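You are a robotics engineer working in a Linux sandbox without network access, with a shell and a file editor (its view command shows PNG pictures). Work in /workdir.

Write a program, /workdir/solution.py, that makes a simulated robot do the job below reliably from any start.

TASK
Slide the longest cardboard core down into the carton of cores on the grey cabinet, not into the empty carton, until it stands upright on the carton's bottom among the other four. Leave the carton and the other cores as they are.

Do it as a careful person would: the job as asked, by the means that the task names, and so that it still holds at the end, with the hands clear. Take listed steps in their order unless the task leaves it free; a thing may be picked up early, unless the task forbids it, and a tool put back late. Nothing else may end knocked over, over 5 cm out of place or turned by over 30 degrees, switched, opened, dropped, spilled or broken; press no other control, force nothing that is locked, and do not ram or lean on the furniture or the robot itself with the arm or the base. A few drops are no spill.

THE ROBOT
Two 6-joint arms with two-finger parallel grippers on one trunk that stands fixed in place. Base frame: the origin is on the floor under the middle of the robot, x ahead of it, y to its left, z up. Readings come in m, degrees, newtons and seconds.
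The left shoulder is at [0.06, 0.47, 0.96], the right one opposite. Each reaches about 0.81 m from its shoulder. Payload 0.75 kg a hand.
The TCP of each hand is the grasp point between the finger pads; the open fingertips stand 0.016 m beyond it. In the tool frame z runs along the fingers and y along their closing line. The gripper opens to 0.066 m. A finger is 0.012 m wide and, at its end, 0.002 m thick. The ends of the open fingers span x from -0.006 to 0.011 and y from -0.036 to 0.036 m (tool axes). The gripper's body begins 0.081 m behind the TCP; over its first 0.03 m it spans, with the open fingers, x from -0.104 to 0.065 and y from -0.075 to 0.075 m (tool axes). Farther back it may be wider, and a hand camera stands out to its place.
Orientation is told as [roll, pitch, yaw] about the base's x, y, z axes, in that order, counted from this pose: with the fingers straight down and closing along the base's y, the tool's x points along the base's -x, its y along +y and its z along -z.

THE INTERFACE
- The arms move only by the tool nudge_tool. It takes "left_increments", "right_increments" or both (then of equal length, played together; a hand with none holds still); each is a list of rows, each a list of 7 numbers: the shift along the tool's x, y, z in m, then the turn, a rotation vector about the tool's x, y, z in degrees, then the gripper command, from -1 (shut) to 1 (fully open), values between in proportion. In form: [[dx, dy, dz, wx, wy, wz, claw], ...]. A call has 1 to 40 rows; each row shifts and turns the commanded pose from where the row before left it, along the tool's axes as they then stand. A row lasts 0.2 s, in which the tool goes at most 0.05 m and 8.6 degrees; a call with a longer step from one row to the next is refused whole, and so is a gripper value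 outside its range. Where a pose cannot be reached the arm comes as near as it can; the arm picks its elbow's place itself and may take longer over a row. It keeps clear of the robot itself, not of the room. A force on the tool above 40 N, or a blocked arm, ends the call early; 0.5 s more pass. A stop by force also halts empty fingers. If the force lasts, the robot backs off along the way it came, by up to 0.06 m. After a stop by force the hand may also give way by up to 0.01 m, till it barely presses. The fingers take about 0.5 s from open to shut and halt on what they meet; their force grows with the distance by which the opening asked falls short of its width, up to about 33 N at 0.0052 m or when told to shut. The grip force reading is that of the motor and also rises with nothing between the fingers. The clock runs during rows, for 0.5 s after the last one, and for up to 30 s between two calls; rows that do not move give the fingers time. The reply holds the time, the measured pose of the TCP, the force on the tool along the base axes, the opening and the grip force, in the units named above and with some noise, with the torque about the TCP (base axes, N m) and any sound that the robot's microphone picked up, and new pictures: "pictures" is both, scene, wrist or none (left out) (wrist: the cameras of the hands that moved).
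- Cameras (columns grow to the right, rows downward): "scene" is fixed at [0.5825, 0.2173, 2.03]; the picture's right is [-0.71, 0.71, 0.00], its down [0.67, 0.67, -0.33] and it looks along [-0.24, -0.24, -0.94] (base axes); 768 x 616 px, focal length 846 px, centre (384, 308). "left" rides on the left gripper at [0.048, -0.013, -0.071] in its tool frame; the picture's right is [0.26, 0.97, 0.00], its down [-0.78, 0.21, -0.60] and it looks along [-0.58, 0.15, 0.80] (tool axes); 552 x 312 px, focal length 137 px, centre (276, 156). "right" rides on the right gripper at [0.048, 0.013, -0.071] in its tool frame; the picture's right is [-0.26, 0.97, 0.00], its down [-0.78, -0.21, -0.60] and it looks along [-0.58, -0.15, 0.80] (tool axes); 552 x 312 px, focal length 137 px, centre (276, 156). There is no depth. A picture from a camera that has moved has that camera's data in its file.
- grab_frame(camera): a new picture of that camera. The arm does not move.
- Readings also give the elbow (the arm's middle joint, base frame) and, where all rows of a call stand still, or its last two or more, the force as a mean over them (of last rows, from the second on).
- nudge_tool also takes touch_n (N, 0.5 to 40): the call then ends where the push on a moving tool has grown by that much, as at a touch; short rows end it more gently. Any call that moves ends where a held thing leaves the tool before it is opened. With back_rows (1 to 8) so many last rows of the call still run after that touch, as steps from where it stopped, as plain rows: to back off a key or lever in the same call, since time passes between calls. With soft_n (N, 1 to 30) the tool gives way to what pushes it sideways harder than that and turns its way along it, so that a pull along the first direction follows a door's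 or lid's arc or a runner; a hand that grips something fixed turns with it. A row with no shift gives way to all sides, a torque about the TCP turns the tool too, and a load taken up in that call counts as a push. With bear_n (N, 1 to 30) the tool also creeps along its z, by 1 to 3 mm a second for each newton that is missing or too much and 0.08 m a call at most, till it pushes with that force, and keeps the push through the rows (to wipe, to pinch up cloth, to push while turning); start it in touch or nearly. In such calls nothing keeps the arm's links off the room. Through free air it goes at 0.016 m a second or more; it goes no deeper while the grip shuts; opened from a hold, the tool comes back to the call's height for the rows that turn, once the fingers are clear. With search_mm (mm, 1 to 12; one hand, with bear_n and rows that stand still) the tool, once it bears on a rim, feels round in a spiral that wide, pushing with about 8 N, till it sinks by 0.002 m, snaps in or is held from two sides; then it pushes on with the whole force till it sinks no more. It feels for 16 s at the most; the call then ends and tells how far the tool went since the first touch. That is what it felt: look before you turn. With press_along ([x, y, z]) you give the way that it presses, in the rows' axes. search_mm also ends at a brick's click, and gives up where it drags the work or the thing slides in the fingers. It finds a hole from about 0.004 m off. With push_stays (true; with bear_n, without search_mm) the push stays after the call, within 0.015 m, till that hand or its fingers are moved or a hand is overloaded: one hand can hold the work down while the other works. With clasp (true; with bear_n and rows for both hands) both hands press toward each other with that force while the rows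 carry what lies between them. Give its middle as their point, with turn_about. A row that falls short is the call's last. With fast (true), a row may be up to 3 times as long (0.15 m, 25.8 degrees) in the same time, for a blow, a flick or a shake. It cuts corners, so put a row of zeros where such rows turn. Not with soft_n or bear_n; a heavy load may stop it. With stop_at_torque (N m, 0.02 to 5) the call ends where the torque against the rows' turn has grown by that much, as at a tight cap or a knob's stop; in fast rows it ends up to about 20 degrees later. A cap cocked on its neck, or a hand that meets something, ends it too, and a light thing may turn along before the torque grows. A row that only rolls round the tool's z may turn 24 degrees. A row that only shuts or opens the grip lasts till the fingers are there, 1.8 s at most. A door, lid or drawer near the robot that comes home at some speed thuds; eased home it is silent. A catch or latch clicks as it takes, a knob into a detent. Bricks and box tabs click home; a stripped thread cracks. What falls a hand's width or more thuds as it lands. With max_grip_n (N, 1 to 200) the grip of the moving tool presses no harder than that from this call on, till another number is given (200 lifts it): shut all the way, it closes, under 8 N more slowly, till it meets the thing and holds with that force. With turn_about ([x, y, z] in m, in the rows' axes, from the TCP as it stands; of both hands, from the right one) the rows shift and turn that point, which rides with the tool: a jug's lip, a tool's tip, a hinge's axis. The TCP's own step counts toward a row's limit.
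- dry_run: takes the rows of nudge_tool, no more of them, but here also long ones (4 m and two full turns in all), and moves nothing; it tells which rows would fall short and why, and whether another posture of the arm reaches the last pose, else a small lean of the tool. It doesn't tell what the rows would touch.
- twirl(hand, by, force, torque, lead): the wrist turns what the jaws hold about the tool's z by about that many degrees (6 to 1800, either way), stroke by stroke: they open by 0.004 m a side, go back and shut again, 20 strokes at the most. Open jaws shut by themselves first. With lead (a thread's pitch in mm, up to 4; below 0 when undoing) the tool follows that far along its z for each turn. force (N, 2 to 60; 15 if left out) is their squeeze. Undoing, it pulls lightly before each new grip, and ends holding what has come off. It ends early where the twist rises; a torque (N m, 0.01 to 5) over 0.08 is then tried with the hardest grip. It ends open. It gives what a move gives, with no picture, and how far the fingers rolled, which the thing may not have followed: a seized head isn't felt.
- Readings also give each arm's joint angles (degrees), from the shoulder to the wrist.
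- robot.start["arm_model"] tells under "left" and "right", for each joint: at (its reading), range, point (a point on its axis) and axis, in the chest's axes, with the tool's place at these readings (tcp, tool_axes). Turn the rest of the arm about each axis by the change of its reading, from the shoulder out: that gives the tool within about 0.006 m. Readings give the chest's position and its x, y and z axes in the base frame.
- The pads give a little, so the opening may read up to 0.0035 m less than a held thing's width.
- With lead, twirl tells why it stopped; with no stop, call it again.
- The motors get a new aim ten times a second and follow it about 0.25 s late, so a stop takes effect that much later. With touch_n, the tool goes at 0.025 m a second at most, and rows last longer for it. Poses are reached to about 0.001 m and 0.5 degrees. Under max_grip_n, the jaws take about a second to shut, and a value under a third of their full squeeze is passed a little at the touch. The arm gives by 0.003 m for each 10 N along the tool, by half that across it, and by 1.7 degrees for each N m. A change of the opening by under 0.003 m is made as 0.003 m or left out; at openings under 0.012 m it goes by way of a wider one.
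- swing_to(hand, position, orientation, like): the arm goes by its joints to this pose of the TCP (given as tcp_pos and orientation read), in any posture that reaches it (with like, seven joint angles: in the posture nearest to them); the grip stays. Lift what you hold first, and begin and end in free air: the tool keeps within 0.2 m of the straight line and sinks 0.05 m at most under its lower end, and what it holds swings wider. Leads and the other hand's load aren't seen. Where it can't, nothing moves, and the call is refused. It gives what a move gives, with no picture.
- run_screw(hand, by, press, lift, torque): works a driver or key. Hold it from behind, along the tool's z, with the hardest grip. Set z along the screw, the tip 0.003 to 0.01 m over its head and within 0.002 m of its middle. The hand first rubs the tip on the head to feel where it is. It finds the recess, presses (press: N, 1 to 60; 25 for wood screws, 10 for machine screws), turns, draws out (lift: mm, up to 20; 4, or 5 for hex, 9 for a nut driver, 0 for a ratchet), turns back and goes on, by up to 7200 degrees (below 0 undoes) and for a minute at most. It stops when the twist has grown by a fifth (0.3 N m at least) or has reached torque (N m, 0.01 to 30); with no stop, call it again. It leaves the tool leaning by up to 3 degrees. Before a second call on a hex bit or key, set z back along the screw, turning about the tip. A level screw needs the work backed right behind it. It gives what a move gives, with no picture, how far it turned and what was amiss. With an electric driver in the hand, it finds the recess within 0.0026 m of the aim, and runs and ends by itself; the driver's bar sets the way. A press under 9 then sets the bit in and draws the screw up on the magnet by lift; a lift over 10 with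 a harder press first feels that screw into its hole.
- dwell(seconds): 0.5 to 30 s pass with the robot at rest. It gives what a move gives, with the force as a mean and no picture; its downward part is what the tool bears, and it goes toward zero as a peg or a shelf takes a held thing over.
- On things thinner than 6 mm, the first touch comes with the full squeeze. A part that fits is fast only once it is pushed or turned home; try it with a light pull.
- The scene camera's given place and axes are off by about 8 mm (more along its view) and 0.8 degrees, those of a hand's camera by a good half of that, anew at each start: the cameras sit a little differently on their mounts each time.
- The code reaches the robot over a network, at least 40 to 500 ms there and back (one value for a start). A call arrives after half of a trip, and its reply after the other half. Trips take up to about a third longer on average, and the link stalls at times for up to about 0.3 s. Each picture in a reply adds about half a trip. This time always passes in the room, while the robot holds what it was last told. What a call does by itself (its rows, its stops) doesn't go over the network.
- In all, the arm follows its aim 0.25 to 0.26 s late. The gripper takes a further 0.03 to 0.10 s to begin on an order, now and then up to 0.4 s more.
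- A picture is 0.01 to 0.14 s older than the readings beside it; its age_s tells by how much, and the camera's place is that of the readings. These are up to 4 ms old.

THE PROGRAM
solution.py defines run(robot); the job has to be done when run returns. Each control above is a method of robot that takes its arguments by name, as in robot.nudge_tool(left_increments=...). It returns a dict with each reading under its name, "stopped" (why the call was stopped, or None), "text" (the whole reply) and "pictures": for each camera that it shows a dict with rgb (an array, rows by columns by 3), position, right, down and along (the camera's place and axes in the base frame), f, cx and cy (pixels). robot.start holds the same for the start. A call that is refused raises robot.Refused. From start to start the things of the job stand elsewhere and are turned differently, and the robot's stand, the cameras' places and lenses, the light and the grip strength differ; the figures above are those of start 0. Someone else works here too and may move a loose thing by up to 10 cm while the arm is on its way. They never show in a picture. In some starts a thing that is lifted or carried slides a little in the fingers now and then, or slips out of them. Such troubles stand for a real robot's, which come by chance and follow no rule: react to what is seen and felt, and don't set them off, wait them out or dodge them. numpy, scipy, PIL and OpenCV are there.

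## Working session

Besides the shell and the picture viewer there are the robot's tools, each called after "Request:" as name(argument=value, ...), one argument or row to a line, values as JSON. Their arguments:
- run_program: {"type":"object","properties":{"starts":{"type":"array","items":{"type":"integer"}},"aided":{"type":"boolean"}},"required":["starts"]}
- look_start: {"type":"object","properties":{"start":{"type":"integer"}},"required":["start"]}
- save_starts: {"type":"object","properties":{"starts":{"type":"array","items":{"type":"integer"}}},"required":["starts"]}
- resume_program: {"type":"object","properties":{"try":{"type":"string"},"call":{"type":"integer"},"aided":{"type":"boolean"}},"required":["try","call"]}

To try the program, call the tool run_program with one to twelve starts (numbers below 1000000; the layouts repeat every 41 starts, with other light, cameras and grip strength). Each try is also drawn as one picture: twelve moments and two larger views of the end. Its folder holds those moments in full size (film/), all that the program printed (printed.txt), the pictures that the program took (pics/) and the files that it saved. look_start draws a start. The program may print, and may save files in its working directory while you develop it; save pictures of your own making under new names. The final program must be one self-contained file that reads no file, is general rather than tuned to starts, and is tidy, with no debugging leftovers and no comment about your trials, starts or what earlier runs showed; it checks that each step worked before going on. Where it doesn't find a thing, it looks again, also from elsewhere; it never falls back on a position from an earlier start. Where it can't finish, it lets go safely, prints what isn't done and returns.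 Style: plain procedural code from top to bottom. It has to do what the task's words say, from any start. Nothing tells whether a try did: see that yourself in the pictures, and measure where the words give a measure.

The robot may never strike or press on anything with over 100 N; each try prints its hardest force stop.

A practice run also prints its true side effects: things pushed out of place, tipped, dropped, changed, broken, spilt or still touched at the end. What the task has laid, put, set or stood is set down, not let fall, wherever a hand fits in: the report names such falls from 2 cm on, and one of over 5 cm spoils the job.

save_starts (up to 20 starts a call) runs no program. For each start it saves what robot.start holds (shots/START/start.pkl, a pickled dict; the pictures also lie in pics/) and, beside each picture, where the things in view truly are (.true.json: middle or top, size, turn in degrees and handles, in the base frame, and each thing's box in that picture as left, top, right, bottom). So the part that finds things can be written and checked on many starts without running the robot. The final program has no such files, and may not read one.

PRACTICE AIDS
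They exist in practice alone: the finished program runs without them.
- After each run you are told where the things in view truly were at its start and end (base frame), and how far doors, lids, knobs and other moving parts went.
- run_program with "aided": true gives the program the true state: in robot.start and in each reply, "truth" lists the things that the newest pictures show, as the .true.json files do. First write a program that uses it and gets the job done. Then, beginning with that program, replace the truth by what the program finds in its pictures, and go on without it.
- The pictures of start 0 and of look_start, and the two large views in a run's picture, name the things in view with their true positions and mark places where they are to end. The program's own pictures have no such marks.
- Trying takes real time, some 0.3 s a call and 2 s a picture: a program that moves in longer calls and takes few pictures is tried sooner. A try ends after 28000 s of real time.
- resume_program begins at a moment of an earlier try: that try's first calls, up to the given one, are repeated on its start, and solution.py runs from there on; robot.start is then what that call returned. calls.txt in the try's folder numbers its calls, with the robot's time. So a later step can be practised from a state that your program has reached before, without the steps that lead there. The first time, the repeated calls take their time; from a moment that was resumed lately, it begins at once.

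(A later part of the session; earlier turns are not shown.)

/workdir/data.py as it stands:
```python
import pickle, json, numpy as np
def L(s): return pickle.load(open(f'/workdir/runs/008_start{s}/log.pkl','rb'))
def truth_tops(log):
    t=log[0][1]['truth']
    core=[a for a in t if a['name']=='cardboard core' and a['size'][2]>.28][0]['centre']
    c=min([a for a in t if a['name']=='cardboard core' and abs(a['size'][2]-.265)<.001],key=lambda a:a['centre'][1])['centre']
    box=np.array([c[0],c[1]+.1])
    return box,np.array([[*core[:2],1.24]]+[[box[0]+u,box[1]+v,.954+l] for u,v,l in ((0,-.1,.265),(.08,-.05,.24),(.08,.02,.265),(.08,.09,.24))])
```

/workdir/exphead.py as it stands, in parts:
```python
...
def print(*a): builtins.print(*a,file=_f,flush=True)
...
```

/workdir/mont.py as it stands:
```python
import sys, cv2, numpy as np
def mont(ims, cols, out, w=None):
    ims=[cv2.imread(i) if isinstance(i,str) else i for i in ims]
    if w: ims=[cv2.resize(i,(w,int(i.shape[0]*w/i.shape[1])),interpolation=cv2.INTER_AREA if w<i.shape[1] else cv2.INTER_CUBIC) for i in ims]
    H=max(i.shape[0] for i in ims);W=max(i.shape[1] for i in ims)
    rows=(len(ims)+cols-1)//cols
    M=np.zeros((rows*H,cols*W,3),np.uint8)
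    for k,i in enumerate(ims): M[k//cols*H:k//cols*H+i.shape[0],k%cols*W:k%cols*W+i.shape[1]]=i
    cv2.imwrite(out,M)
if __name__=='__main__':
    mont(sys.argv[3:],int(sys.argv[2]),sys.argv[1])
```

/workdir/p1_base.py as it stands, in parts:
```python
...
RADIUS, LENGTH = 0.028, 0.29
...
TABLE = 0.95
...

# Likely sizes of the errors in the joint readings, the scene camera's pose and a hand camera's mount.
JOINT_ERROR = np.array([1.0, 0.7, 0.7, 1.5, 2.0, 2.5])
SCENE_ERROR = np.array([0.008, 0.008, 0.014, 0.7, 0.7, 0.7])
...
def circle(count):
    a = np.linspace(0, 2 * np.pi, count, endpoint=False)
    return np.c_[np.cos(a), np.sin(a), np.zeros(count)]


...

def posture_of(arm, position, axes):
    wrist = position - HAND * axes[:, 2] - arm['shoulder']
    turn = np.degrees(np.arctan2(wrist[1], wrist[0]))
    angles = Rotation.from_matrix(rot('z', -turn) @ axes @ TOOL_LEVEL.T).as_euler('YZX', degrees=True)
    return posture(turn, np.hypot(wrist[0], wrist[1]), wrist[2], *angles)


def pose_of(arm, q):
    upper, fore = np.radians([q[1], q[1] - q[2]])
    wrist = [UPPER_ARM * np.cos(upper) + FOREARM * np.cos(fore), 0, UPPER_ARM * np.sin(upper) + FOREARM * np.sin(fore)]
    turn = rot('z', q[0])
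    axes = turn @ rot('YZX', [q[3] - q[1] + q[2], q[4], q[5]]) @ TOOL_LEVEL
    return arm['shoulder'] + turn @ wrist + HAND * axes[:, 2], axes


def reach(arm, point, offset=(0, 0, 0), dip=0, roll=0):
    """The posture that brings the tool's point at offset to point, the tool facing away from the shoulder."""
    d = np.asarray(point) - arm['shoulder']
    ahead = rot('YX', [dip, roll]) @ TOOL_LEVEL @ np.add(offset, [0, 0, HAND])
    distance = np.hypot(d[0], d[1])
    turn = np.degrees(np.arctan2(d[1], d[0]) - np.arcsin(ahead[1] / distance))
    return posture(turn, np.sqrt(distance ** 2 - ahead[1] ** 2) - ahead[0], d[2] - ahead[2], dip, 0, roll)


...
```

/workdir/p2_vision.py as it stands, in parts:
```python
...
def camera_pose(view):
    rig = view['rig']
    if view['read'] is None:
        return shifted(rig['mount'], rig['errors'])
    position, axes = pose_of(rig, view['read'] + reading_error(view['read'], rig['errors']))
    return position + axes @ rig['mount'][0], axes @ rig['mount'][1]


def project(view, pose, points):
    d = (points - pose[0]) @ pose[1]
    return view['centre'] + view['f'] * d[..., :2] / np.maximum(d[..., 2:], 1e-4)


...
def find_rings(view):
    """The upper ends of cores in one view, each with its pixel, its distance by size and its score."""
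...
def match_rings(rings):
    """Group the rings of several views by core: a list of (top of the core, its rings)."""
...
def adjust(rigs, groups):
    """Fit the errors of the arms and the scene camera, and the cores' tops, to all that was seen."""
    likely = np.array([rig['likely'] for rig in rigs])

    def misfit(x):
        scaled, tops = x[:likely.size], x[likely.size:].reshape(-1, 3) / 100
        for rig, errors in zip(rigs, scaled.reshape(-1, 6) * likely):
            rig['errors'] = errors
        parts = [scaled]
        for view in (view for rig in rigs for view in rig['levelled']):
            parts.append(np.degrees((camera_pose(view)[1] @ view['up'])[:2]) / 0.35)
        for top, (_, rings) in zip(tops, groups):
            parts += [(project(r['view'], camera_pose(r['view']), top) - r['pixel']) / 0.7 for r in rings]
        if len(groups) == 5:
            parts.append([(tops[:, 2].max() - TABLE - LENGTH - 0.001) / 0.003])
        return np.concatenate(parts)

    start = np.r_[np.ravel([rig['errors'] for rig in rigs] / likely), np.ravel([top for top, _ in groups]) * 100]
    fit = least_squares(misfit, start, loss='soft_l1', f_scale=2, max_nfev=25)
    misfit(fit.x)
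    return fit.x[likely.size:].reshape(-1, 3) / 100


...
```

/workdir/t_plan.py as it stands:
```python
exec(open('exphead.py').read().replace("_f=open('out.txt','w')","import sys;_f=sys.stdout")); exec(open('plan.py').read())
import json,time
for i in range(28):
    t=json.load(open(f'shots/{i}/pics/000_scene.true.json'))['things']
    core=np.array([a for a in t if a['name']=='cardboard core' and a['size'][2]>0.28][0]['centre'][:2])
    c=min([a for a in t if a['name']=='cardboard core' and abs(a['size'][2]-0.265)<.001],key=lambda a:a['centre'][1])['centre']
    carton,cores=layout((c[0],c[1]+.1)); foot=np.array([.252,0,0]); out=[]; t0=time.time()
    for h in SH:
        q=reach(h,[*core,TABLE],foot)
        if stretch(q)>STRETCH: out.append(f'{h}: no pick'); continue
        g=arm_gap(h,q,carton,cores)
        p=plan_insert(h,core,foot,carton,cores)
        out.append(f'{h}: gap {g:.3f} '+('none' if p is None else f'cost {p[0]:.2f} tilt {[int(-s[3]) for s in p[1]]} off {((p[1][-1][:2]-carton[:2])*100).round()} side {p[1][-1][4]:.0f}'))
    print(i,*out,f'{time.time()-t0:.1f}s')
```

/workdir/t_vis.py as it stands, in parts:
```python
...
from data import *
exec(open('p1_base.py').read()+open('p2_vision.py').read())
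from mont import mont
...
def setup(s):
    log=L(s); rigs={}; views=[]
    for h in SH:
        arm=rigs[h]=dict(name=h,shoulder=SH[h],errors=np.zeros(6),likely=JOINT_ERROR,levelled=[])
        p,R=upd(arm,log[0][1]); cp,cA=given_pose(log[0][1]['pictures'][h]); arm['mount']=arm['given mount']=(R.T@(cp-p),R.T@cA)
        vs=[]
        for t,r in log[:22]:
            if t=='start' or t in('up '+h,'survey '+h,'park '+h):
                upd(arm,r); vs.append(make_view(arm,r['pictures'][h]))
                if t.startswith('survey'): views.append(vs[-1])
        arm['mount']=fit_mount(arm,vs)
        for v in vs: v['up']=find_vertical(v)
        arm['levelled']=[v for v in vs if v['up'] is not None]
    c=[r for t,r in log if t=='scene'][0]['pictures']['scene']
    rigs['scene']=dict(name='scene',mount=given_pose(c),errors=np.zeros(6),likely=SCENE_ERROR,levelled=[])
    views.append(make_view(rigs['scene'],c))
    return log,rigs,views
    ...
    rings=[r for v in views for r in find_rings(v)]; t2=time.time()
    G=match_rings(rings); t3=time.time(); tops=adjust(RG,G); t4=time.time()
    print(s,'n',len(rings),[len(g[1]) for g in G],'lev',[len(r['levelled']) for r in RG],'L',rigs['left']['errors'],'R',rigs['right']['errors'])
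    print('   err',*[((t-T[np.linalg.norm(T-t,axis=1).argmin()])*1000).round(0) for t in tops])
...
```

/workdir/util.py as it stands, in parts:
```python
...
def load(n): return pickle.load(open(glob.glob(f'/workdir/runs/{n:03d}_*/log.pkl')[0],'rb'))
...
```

View /workdir/runs/008_start0/film.png

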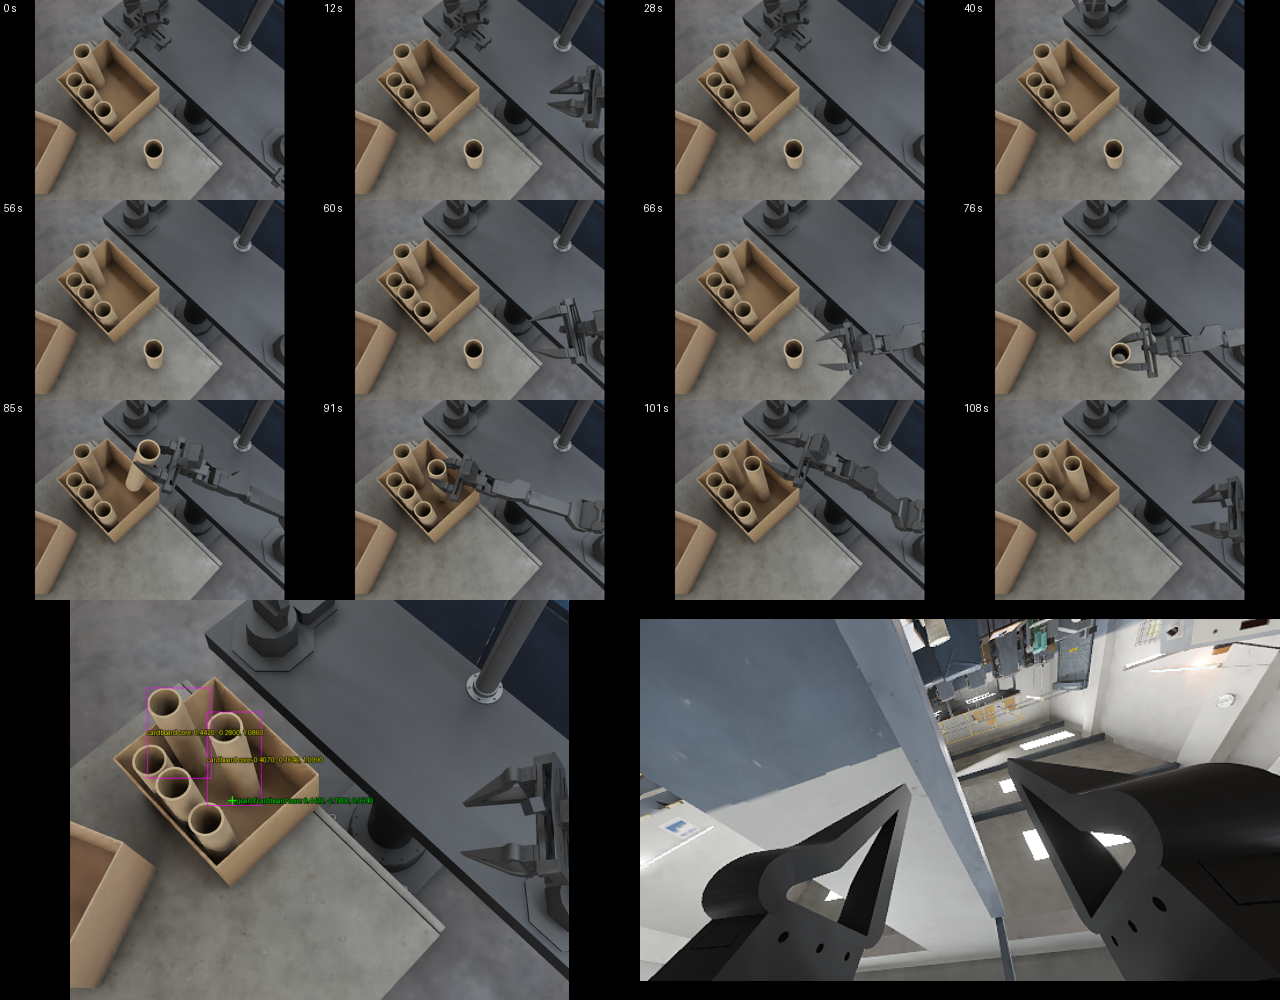

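```bash
cd /workdir && python3 t_plan.py; cat runs/008_start0/calls.txt | cut -c1-200 | head -50
```

```text
0 left: gap 0.142 cost 0.82 tilt [0, 0, 10, 3, 3, 0] off [-1.  3.] side 0 right: no pick 0.2s
1 left: gap 0.202 none right: gap 0.074 cost 0.65 tilt [0, 2, 0, 0, 0, 0] off [-2.  1.] side -22 0.3s
2 left: gap 0.122 cost 0.64 tilt [0, 0, 4, 0, 0, 0] off [-1.  0.] side 0 right: no pick 0.2s
3 left: gap 0.153 none right: gap 0.069 cost 0.63 tilt [0, 0, 0, 0, 0, 0] off [-2.  1.] side -22 0.4s
4 left: gap 0.097 cost 0.72 tilt [0, 0, 8, 3, 3, 0] off [-2.  0.] side 0 right: gap 0.028 cost 0.93 tilt [0, 14, 3, 0, 0, 0] off [-2.  3.] side -22 0.5s
5 left: gap 0.044 cost 0.97 tilt [0, 4, 16, 3, 3, 0] off [-4.  6.] side 0 right: no pick 0.1s
6 left: gap 0.091 cost 0.81 tilt [0, 1, 11, 3, 3, 0] off [-3.  2.] side 0 right: gap 0.031 cost 1.06 tilt [0, 19, 8, 0, 0, 0] off [-1.  3.] side -22 0.5s
7 left: gap 0.147 cost 0.54 tilt [0, 0, 0, 0, 0, 0] off [-1.  0.] side 0 right: no pick 0.3s
8 left: gap 0.103 cost 0.78 tilt [0, 0, 7, 3, 3, 0] off [-1.  0.] side 0 right: no pick 0.2s
9 left: gap 0.213 cost 0.79 tilt [0, 0, 8, 3, 2, 0] off [-2.  1.] side 0 right: no pick 0.2s
10 left: gap 0.169 cost 0.98 tilt [0, 3, 16, 3, 3, 0] off [-4.  6.] side 0 right: gap 0.052 cost 0.55 tilt [0, 0, 0, 0, 0, 0] off [-1.  3.] side -22 0.4s
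11 left: gap 0.150 cost 0.92 tilt [0, 1, 14, 3, 3, 0] off [-3.  5.] side 0 right: gap 0.054 cost 0.58 tilt [0, 1, 0, 0, 0, 0] off [-1.  3.] side -22 0.4s
12 left: gap 0.181 cost 1.01 tilt [0, 4, 17, 3, 3, 0] off [-6.  6.] side 0 right: gap 0.052 cost 0.54 tilt [0, 0, 0, 0, 0, 0] off [-3.  3.] side 0 0.4s
13 left: gap 0.099 none right: gap 0.047 cost 0.58 tilt [0, 1, 0, 0, 0, 0] off [-2.  1.] side -22 0.3s
14 left: gap 0.175 none right: gap 0.075 cost 0.66 tilt [0, 0, 0, 0, 0, 0] off [-2.  1.] side -22 0.4s
15 left: gap 0.088 cost 0.96 tilt [0, 4, 16, 3, 2, 0] off [-5.  6.] side 0 right: gap 0.026 cost 0.72 tilt [0, 6, 0, 0, 0, 0] off [-2.  2.] side -22 0.4s
16 left: gap 0.122 cost 0.92 tilt [0, 3, 14, 3, 3, 0] off [-2.  6.] side 0 right: no pick 0.1s
17 left: gap 0.190 cost 0.89 tilt [0, 0, 12, 3, 2, 0] off [-3.  4.] side 0 right: no pick 0.1s
18 left: gap 0.093 cost 0.59 tilt [0, 0, 3, 0, 0, 0] off [-1.  0.] side 0 right: no pick 0.3s
19 left: gap 0.121 cost 0.85 tilt [0, 1, 12, 3, 3, 0] off [-4.  3.] side 0 right: gap 0.059 cost 0.59 tilt [0, 0, 0, 0, 0, 0] off [-1.  3.] side -22 0.5s
20 left: gap 0.143 cost 0.75 tilt [0, 0, 7, 3, 2, 0] off [-1.  0.] side 0 right: no pick 0.2s
21 left: gap 0.216 cost 0.90 tilt [0, 0, 12, 3, 3, 0] off [-3.  3.] side 0 right: no pick 0.2s
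22 left: gap 0.091 cost 0.72 tilt [0, 0, 8, 3, 2, 0] off [-2.  0.] side 0 right: gap 0.027 cost 0.92 tilt [0, 14, 3, 0, 0, 0] off [-2.  3.] side -22 0.5s
23 left: gap 0.136 cost 0.68 tilt [0, 0, 6, 2, 1, 0] off [-1.  0.] side 0 right: no pick 0.2s
24 left: gap 0.192 cost 1.02 tilt [0, 5, 17, 3, 3, 0] off [-6.  6.] side 0 right: no pick 0.1s
25 left: gap 0.098 cost 0.79 tilt [0, 0, 10, 3, 3, 0] off [-2.  2.] side 0 right: gap 0.027 cost 0.56 tilt [0, 1, 0, 0, 0, 0] off [-2.  3.] side -22 0.5s
26 left: gap 0.116 none right: gap 0.056 cost 0.58 tilt [0, 0, 0, 0, 0, 0] off [-2.  2.] side -22 0.3s
27 left: gap 0.181 none right: gap 0.071 cost 0.61 tilt [0, 1, 0, 0, 0, 0] off [-1.  0.] side -22 0.3s
1 6.7 s nudge_tool
2 10.6 s nudge_tool
3 12.4 s nudge_tool
4 14.2 s nudge_tool
5 16.1 s nudge_tool
6 22.5 s nudge_tool
7 24.3 s nudge_tool
8 26.2 s nudge_tool
9 28.2 s nudge_tool
10 33.9 s nudge_tool
11 38.0 s nudge_tool
12 39.9 s nudge_tool
13 41.8 s nudge_tool
14 43.8 s nudge_tool
15 50.2 s nudge_tool
16 52.0 s nudge_tool
17 53.9 s nudge_tool
18 55.9 s nudge_tool
19 56.3 s grab_frame
20 60.1 s nudge_tool
21 63.3 s nudge_tool
22 65.8 s nudge_tool
23 67.6 s nudge_tool
24 69.9 s nudge_tool
25 72.2 s nudge_tool
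26 75.7 s nudge_tool
27 81.4 s nudge_tool
28 85.0 s nudge_tool
29 89.5 s nudge_tool
30 91.1 s nudge_tool
31 93.9 s nudge_tool
32 95.9 s nudge_tool
33 101.0 s nudge_tool
34 107.7 s nudge_tool
```

```bash
cd /workdir && python3 - <<'EOF'
import re
s=open('p1_base.py').read()
s=s.replace('''# Likely sizes of the errors in the joint readings, the scene camera's pose and a hand camera's mount.
JOINT_ERROR = np.array([1.0, 0.7, 0.7, 1.5, 2.0, 2.5])''','''# Likely sizes of the errors of an arm (joint readings, then the shoulder's place) and of the cameras' poses.
ARM_ERROR = np.array([0.7, 0.5, 0.5, 1.5, 2.0, 2.5, 0.004, 0.004, 0.004])''')
s=s.replace('''def posture_of(arm, position, axes):
''','''def shoulder(arm):
    return arm['shoulder'] + arm['errors'][6:]


def read_posture(arm, position, axes):
''')
s=s.replace("return arm['shoulder'] + turn @ wrist","return shoulder(arm) + turn @ wrist")
s=s.replace("d = np.asarray(point) - arm['shoulder']","d = point - shoulder(arm)")
open('p1_base.py','w').write(s)
s=open('p2_vision.py').read()
old=s[s.index("    likely = np.array([rig['likely'] for rig in rigs])"):s.index("        parts = [scaled]")]
new='''    likely = np.concatenate([rig['likely'] for rig in rigs])
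    cuts = np.cumsum([len(rig['likely']) for rig in rigs])

    def misfit(x):
        scaled, tops = x[:likely.size], x[likely.size:].reshape(-1, 3) / 100
        for rig, errors in zip(rigs, np.split(scaled * likely, cuts)):
            rig['errors'] = errors
'''
s=s.replace(old,new)
s=s.replace("np.r_[np.ravel([rig['errors'] for rig in rigs] / likely), ","np.r_[np.concatenate([rig['errors'] for rig in rigs]) / likely, ")
open('p2_vision.py','w').write(s)
s=open('t_vis.py').read()
s=s.replace("posture_of(","read_posture(").replace("errors=np.zeros(6),likely=JOINT_ERROR","errors=np.zeros(9),likely=ARM_ERROR")
s=s.replace("rigs['left']['errors'],'R',rigs['right']['errors']","rigs['left']['errors']*([1]*6+[1000]*3),'R',rigs['right']['errors']*([1]*6+[1000]*3)")
s=s.replace("G=match_rings(rings); t3=time.time(); tops=adjust(RG,G); t4","G=match_rings(rings); tops=adjust(RG,G); G=match_rings(rings); t3=time.time(); tops=adjust(RG,G); t4")
open('t_vis.py','w').write(s)
EOF
time python3 t_vis.py
```

```text
0 n 24 [5, 5, 5, 4, 4] lev [5, 5, 0] L [ 0.4  0.3 -0.2  0.2 -2.1 -1.4  0.4  1.   2.3] R [-0.1  0.2 -0.1  0.6  1.3  0.6 -0.4 -1.2  1.3]
   err [-2. -0. -0.] [-2. -1. -0.] [-2. -1. -0.] [-3.  0. -0.] [-3. -0. -1.]
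   carton [-1.4 -0.7] 90.2 0.49 t [2.3 0.9 0.5 0.3 1.3]
     near left [-4.7 -1.6 -1.1] [-0.3  0.2] 0.55
     near left [-4.4 -1.7  0.6] [-0.3  0. ] 0.57
1 n 26 [5, 5, 5, 4, 4] lev [5, 5, 0] L [ 1.2  0.3 -0.3 -0.5 -4.3  0.4  0.1  1.4  2.6] R [-0.6 -0.1  0.   0.8  0.4 -2.1  0.1  0.5  1.3]
   err [-0. -2. -2.] [ 1. -4. -1.] [ 1. -4. -2.] [ 0. -3. -3.] [-0. -3. -3.]
   carton [ 0.7 -3.4] 89.9 0.46 t [2.1 0.9 0.5 0.3 1.4]
     near right [-0.3 -0.7 -0.9] [-0.1 -0.2] 0.62
     near right [-2.  -0.4  2.9] [-0.2 -1.1] 0.59
3 n 18 [5, 5, 3, 3, 2] lev [5, 5, 0] L [-0.4  0.4 -0.2  0.3  3.1  0.9 -2.6 -2.5  2.9] R [-1.2  0.  -0.   0.   2.7 -1.3  1.9  1.3  3. ]
   err [ 2.  7. -3.] [ 9.  8. -6.] [10.  6. -6.] [10.  7. -5.] [ 9.  5. -5.]
   carton [6.4 8.1] 90.9 0.41 t [2.2 0.8 0.5 0.2 1.3]
     near right [-3.4 -7.2 -2.9] [-0.3 -0.4] 0.62
     near right [-3.5 -7.  -2.7] [-0.2 -0.4] 0.59
4 n 27 [5, 5, 5, 5, 5] lev [5, 5, 0] L [ 0.5  0.3 -0.1  2.4 -1.1  3.6  1.7 -0.9  4.5] R [ 0.3  0.3 -0.1 -0.  -1.6 -1.9 -1.9  0.8  0.7]
   err [-3. -3. -3.] [-1. -3. -4.] [-1. -2. -4.] [-0. -4. -5.] [-0. -5. -5.]
   carton [-1.7 -3.4] 90.5 0.45 t [2.  0.8 0.7 0.3 1.3]
     near left [-9.5 -0.3 -1.3] [0.2 0.1] 0.55
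     near left [-9.1  0.  -1.8] [-0.1  0.6] 0.57
5 n 21 [5, 5, 5, 3, 3] lev [5, 5, 0] L [-0.6 -0.2 -0.1 -1.4  1.3 -1.  -2.8 -1.3  2.6] R [-2.  -0.1  0.2 -0.5 -2.5 -2.9  1.8  4.9 -8.1]
   err [  8. -17.  -6.] [ 28. -23. -15.] [ 26. -25. -16.] [-6.  4.  4.] [ 21. -24. -15.]
   carton [ 25.1 -20.9] 0.6 0.23 t [2.1 0.8 0.5 0.3 1.4]
     near left [ 1.2 -2.2  7.8] [-0.3  0. ] 0.56
     near left [ 1.1 -3.5  9.1] [-0.1 -0.1] 0.6
6 n 25 [5, 5, 5, 4, 4] lev [5, 5, 0] L [-0.2  0.3 -0.2 -0.1  0.   1.5 -0.8 -1.2  4.5] R [ 0.1  0.6 -0.3  0.5 -0.6 -7.3 -0.2  2.1  2.8]
   err [ 1. -1. -2.] [ 2. -4. -3.] [ 3. -2. -3.] [ 2. -3. -3.] [ 3. -2. -3.]
   carton [ 2.8 -4.5] 90.1 0.41 t [2.1 0.9 0.6 0.3 1.5]
     near left [-10.8  -1.    0.1] [-0.8  0.8] 0.46
     near left [-7.8 -1.6 -2.5] [ 0.2 -0.3] 0.48
7 n 24 [5, 5, 5, 5, 3] lev [5, 5, 0] L [-0.3 -0.1 -0.  -0.3  1.  -0.3 -0.3 -0.7  1.9] R [ 0.3 -0.  -0.1 -1.7 -0.3  5.1 -0.1  2.1  2.1]
   err [3. 3. 0.] [ 3.  2. -1.] [ 4.  2. -1.] [ 3.  2. -0.] [ 3.  1. -1.]
   carton [ 6.  -0.1] 89.9 0.49 t [2.3 0.9 0.6 0.3 1.3]
     near left [-2.6 -1.9 -4.3] [-0.3 -0. ] 0.54
     near left [-3.  -2.3 -2.9] [0.2 0.6] 0.57
8 n 26 [5, 5, 5, 5, 3] lev [5, 5, 0] L [-0.5  0.  -0.   0.6  1.4 -4.1 -0.9 -1.3  1.4] R [ 0.6 -0.3  0.2  3.1 -2.3 -1.8  0.4  1.   3.2]
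   err [-7. -2. -1.] [-7. -2. -2.] [-7. -2. -1.] [-7. -2. -2.] [-5. -1. -1.]
   carton [-6.1 -1.9] 89.6 0.51 t [2.  0.8 0.4 0.2 1.3]
     near left [-2.2  3.  -3.1] [0.1 0.9] 0.58
     near left [-5.   3.1  0.3] [-0.1 -0.1] 0.59
real	0m43.469s
user	0m46.054s
sys	0m1.200s
```

```bash
cd /workdir && cat > t5.py <<'EOF'
from t_vis import *
s=int(sys.argv[1])
log,rigs,views=setup(s); box,T=truth_tops(log); RG=list(rigs.values()); adjust(RG,[])
rings=[r for v in views for r in find_rings(v)]; G=match_rings(rings)
for k,v in enumerate(views):
    P=camera_pose(v); U=project(v,P,T)
    for r in rings:
        if r['view'] is v:
            d=r['pixel']-U; j=np.linalg.norm(d,axis=1).argmin(); g=[i for i,(_,rs) in enumerate(G) if any(x is r for x in rs)]
            print(k,'core',j,'d',d[j],'score %.2f'%r['score'],'dist ratio %.2f'%(r['distance']/np.linalg.norm(T[j]-P[0])),g)
ims=[]
for v in views:
    im=cv2.resize(v['rgb'][:,:,::-1],None,fx=2,fy=2,interpolation=cv2.INTER_CUBIC)
    for r in rings:
        if r['view'] is v: cv2.circle(im,tuple((r['pixel']*2).astype(int)),2,(0,0,255),-1)
    for u in project(v,camera_pose(v),T): cv2.circle(im,tuple((u*2).astype(int)),2,(0,255,0),-1)
    ims.append(im[:440,150:950] if v['read'] is not None else cv2.resize(im,(550,440)))
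mont(ims,2,'viz/a.png')
EOF
python3 t5.py 5
```

```text
0 core 0 d [-4.6  2.4] score 0.91 dist ratio 1.01 [3]
0 core 4 d [-4.4  1.9] score 0.88 dist ratio 1.16 [0]
0 core 1 d [-5.2  1.6] score 0.85 dist ratio 1.03 [1]
0 core 3 d [-4.7  2.1] score 0.80 dist ratio 1.15 [2]
0 core 2 d [-4.5  1.7] score 0.79 dist ratio 1.03 [4]
1 core 4 d [-5.2  0. ] score 0.94 dist ratio 1.06 [0]
1 core 3 d [-6.2  0.3] score 0.91 dist ratio 1.02 [2]
1 core 0 d [-5.7  0.8] score 0.89 dist ratio 1.01 [3]
1 core 1 d [-7.1 -0.1] score 0.88 dist ratio 1.01 [1]
2 core 4 d [0.8 1.2] score 0.94 dist ratio 1.18 [0]
2 core 1 d [0.8 0.7] score 0.93 dist ratio 1.02 [1]
2 core 3 d [0.8 1.2] score 0.87 dist ratio 1.16 [2]
2 core 2 d [0.6 0.8] score 0.86 dist ratio 1.16 [4]
3 core 1 d [2.6 0.5] score 0.99 dist ratio 1.01 [1]
3 core 3 d [2.8 0.8] score 0.97 dist ratio 1.15 [2]
3 core 4 d [2.3 0.1] score 0.96 dist ratio 1.09 [0]
3 core 2 d [2.4 0.5] score 0.96 dist ratio 1.16 [4]
4 core 1 d [-20.8   0.1] score 1.00 dist ratio 1.02 [2]
4 core 0 d [-18.3  -0.5] score 0.99 dist ratio 1.01 [3]
4 core 4 d [ 7.3 -1.7] score 0.68 dist ratio 0.99 [0]
4 core 1 d [-10.8  -6.1] score 0.67 dist ratio 1.07 [1]
```

View /workdir/viz/a.png

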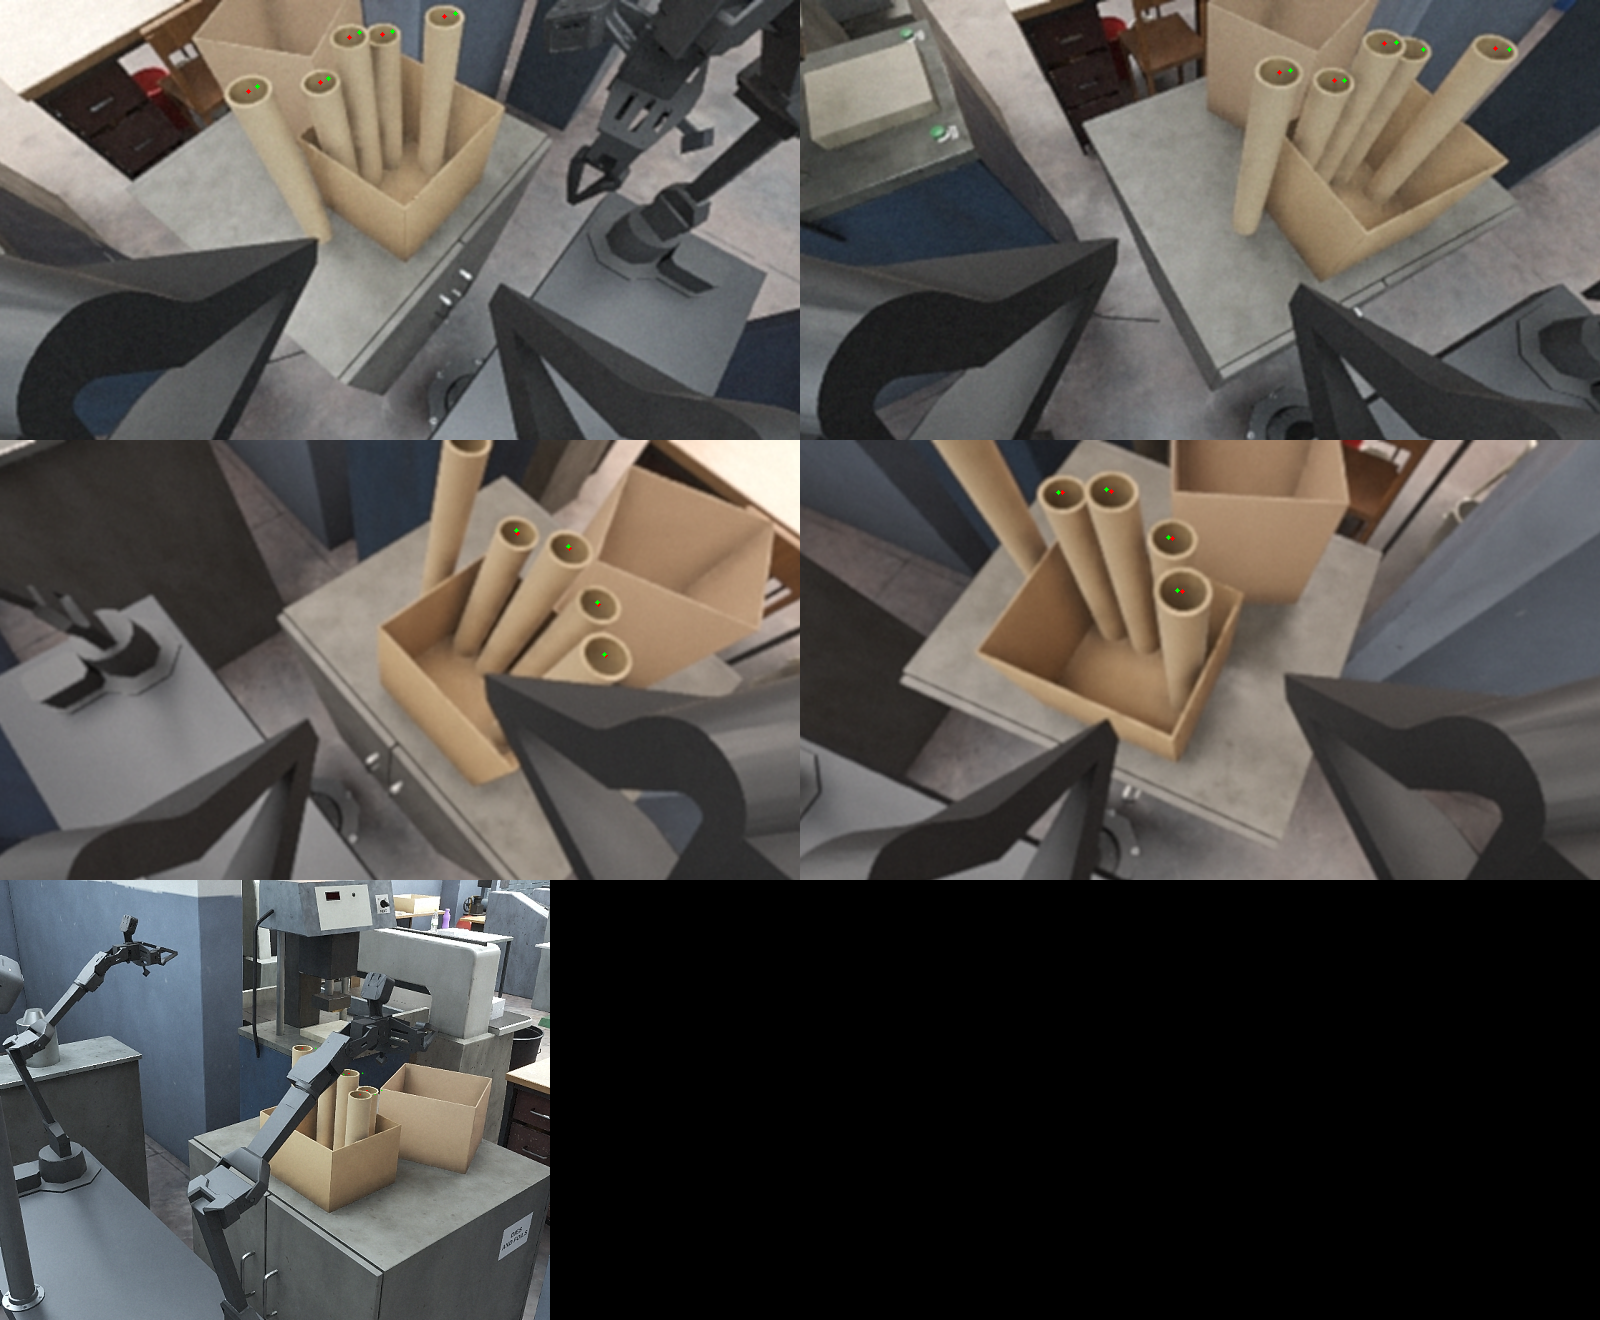

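```bash
cd /workdir && python3 - <<'EOF'
s=open('p2_vision.py').read()
old=s[s.index("        parts = [scaled]"):s.index("    start = np.r_[np.conc")]
new='''        seen = [np.degrees((camera_pose(view)[1] @ view['up'])[:2]) / 0.35 for rig in rigs for view in rig['levelled']]
        for top, (_, rings) in zip(tops, groups):
            seen += [(project(r['view'], camera_pose(r['view']), top) - r['pixel']) / 0.7 for r in rings]
        seen = np.reshape(seen, (-1, 2))
        size = np.linalg.norm(seen, axis=1, keepdims=True) / 2 + 1e-6
        tallest = [(tops[:, 2].max() - TABLE - LENGTH - 0.001) / 0.003] if len(groups) == 5 else []
        return np.r_[scaled, tallest, np.ravel(seen * np.sqrt(np.log1p(size ** 2)) / size)]

'''
s=s.replace(old,new).replace("start, loss='soft_l1', f_scale=2, max_nfev=25)","start, max_nfev=40)")
open('p2_vision.py','w').write(s)
EOF
time python3 t_vis.py; python3 -c "
import json
for a in json.load(open('/workdir/shots/0/pics/000_scene.true.json'))['things']: print(a)"
```

```text
0 n 24 [5, 5, 5, 4, 4] lev [5, 5, 0] L [ 0.4  0.3 -0.2  0.2 -2.1 -1.4  0.4  1.1  2.2] R [-0.1  0.2 -0.1  0.6  1.3  0.6 -0.3 -1.2  1.4]
   err [-2. -0. -0.] [-2. -1. -0.] [-2. -1. -0.] [-3.  0. -0.] [-3. -0. -1.]
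   carton [-1.3 -1. ] 90.2 0.49 t [2.  0.8 0.5 0.2 1.3]
     near left [-4.8 -1.9 -1.1] [-0.3  0.1] 0.55
     near left [-4.5 -2.   0.4] [-0.2  0.2] 0.57
1 n 26 [5, 5, 5, 4, 4] lev [5, 5, 0] L [ 0.9  0.4 -0.3 -0.5 -4.1  0.3  0.3  1.7  2.3] R [-0.5 -0.1  0.   0.8  0.4 -2.1  0.1  0.3  1.4]
   err [-1. -2. -2.] [ 0. -4. -1.] [ 0. -4. -2.] [-0. -3. -3.] [-0. -3. -3.]
   carton [ 0.5 -3.5] 89.9 0.46 t [1.9 0.8 0.5 0.2 1.2]
     near right [-0.4 -0.7 -0.8] [-0.  -0.4] 0.62
     near right [-2.  -0.3  2.7] [-0.3 -0.8] 0.59
3 n 18 [5, 5, 3, 3, 2] lev [5, 5, 0] L [-0.4  0.4 -0.2  0.4  3.   0.9 -2.7 -2.4  3. ] R [-1.   0.  -0.1  0.1  2.6 -1.3  2.1  1.3  3.1]
   err [ 2.  7. -3.] [ 8.  8. -5.] [ 9.  7. -5.] [ 9.  7. -5.] [ 8.  6. -5.]
   carton [6.  8.2] 91.0 0.42 t [1.9 0.7 0.4 0.3 1.2]
     near right [-3.2 -5.9 -2.8] [-0.4 -0.5] 0.62
     near right [-3.4 -5.7 -2.6] [-0.2 -0.4] 0.59
4 n 26 [5, 5, 5, 5, 5] lev [5, 5, 0] L [ 0.5  0.3 -0.1  2.3 -1.1  3.6  1.6 -1.   4.5] R [ 0.3  0.3 -0.2  0.  -1.6 -1.9 -1.8  0.8  0.6]
   err [-3. -3. -3.] [-1. -3. -4.] [-2. -3. -3.] [-0. -4. -4.] [-1. -5. -5.]
   carton [-1.7 -3.8] 90.5 0.45 t [2.  0.8 0.4 0.3 1.3]
     near left [-9.4 -0.7 -1.6] [0.2 0.2] 0.55
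     near left [-9.  -0.3 -2.1] [-0.1  0.7] 0.57
5 n 21 [5, 5, 5, 3, 3] lev [5, 5, 0] L [-0.4  0.  -0.1 -1.   1.3 -0.9 -0.6 -0.8  0.8] R [-0.  -0.  -0.  -0.3 -1.9 -3.3  0.7  0.8  0.3]
   err [ 8. -2. -5.] [ 9. -1. -5.] [ 9. -1. -5.] [-0.  6.  1.] [ 9. -2. -6.]
   carton [6.1 0.5] 90.0 0.29 t [2.  0.8 0.4 0.4 1.3]
     near left [-1.  -2.9  4.9] [-0.2 -0.1] 0.56
     near left [-1.4 -4.2  6.2] [-0.  -0.3] 0.6
6 n 25 [5, 5, 5, 4, 4] lev [5, 5, 0] L [-0.2  0.4 -0.3 -0.1 -0.   1.6 -0.9 -1.2  3.8] R [ 0.1  0.6 -0.3  0.6 -0.7 -7.3 -0.3  2.3  3.1]
   err [ 1. -1. -2.] [ 2. -5. -2.] [ 4. -3. -2.] [ 3. -2. -2.] [ 3. -4. -3.]
   carton [ 2.8 -5. ] 90.1 0.41 t [2.1 0.8 0.6 0.3 1.3]
     near left [-10.8  -0.9  -0.2] [-0.8  0.9] 0.46
     near left [-7.7 -1.6 -2.8] [ 0.3 -0.1] 0.48
7 n 24 [5, 5, 5, 5, 3] lev [5, 5, 0] L [-0.3 -0.  -0.  -0.2  1.  -0.2 -0.4 -0.6  1.8] R [ 0.2  0.  -0.2 -1.7 -0.3  5.  -0.1  1.8  2. ]
   err [3. 2. 1.] [ 3.  2. -0.] [ 3.  2. -0.] [ 3.  2. -0.] [ 3.  2. -1.]
   carton [ 5.4 -0.3] 89.9 0.49 t [2.1 0.8 0.3 0.3 1.4]
     near left [-3.  -1.8 -4.1] [-0.3  0. ] 0.54
     near left [-3.4 -2.1 -2.8] [0.1 0.7] 0.57
8 n 27 [5, 5, 5, 5, 3] lev [5, 5, 0] L [-0.5  0.1 -0.   0.6  1.4 -4.  -0.8 -1.2  1.3] R [ 0.5 -0.3  0.2  3.  -2.3 -1.8  0.3  0.9  3.2]
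   err [-7. -2. -2.] [-7. -1. -2.] [-7. -1. -2.] [-7. -2. -2.] [-4. -1. -1.]
   carton [-6.  -1.6] 89.6 0.51 t [2.1 0.8 0.4 0.2 1.3]
     near left [-2.2  3.2 -3.1] [0. 1.] 0.58
     near left [-4.9  3.3  0.3] [-0.  -0.1] 0.59
{'name': 'cardboard core', 'centre': [0.5, 0.115, 1.095], 'size': [0.056, 0.056, 0.29], 'yaw': 157.0, 'tilt': 0, 'foot_top_z': [0.95, 1.24], 'box': [335, 429, 396, 520]}
{'name': 'scrap carton', 'top': [0.442, -0.18, 0.954], 'size': [0.272, 0.232], 'yaw': 90.0}
{'name': 'cardboard core', 'centre': [0.442, -0.28, 1.086], 'size': [0.056, 0.056, 0.265], 'yaw': 90.0, 'tilt': 0, 'foot_top_z': [0.954, 1.219], 'box': [119, 135, 217, 274]}
{'name': 'tube carton', 'centre': [0.442, -0.18, 1.035], 'size': [0.28, 0.24, 0.17], 'yaw': 90.0, 'tilt': 0, 'foot_top_z': [0.95, 1.12], 'box': [66, 118, 383, 442]}
{'name': 'cardboard core', 'centre': [0.522, -0.16, 1.086], 'size': [0.056, 0.056, 0.265], 'yaw': 90.0, 'tilt': 0, 'foot_top_z': [0.954, 1.219], 'box': [131, 257, 209, 376]}
{'name': 'cardboard core', 'centre': [0.522, -0.09, 1.074], 'size': [0.056, 0.056, 0.24], 'yaw': 90.0, 'tilt': 0, 'foot_top_z': [0.954, 1.194], 'box': [182, 311, 262, 407]}
{'name': 'cardboard core', 'centre': [0.522, -0.23, 1.074], 'size': [0.056, 0.056, 0.24], 'yaw': 90.0, 'tilt': 0, 'foot_top_z': [0.954, 1.194], 'box': [96, 223, 168, 339]}
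real	0m40.190s
user	0m43.134s
sys	0m0.847s
```

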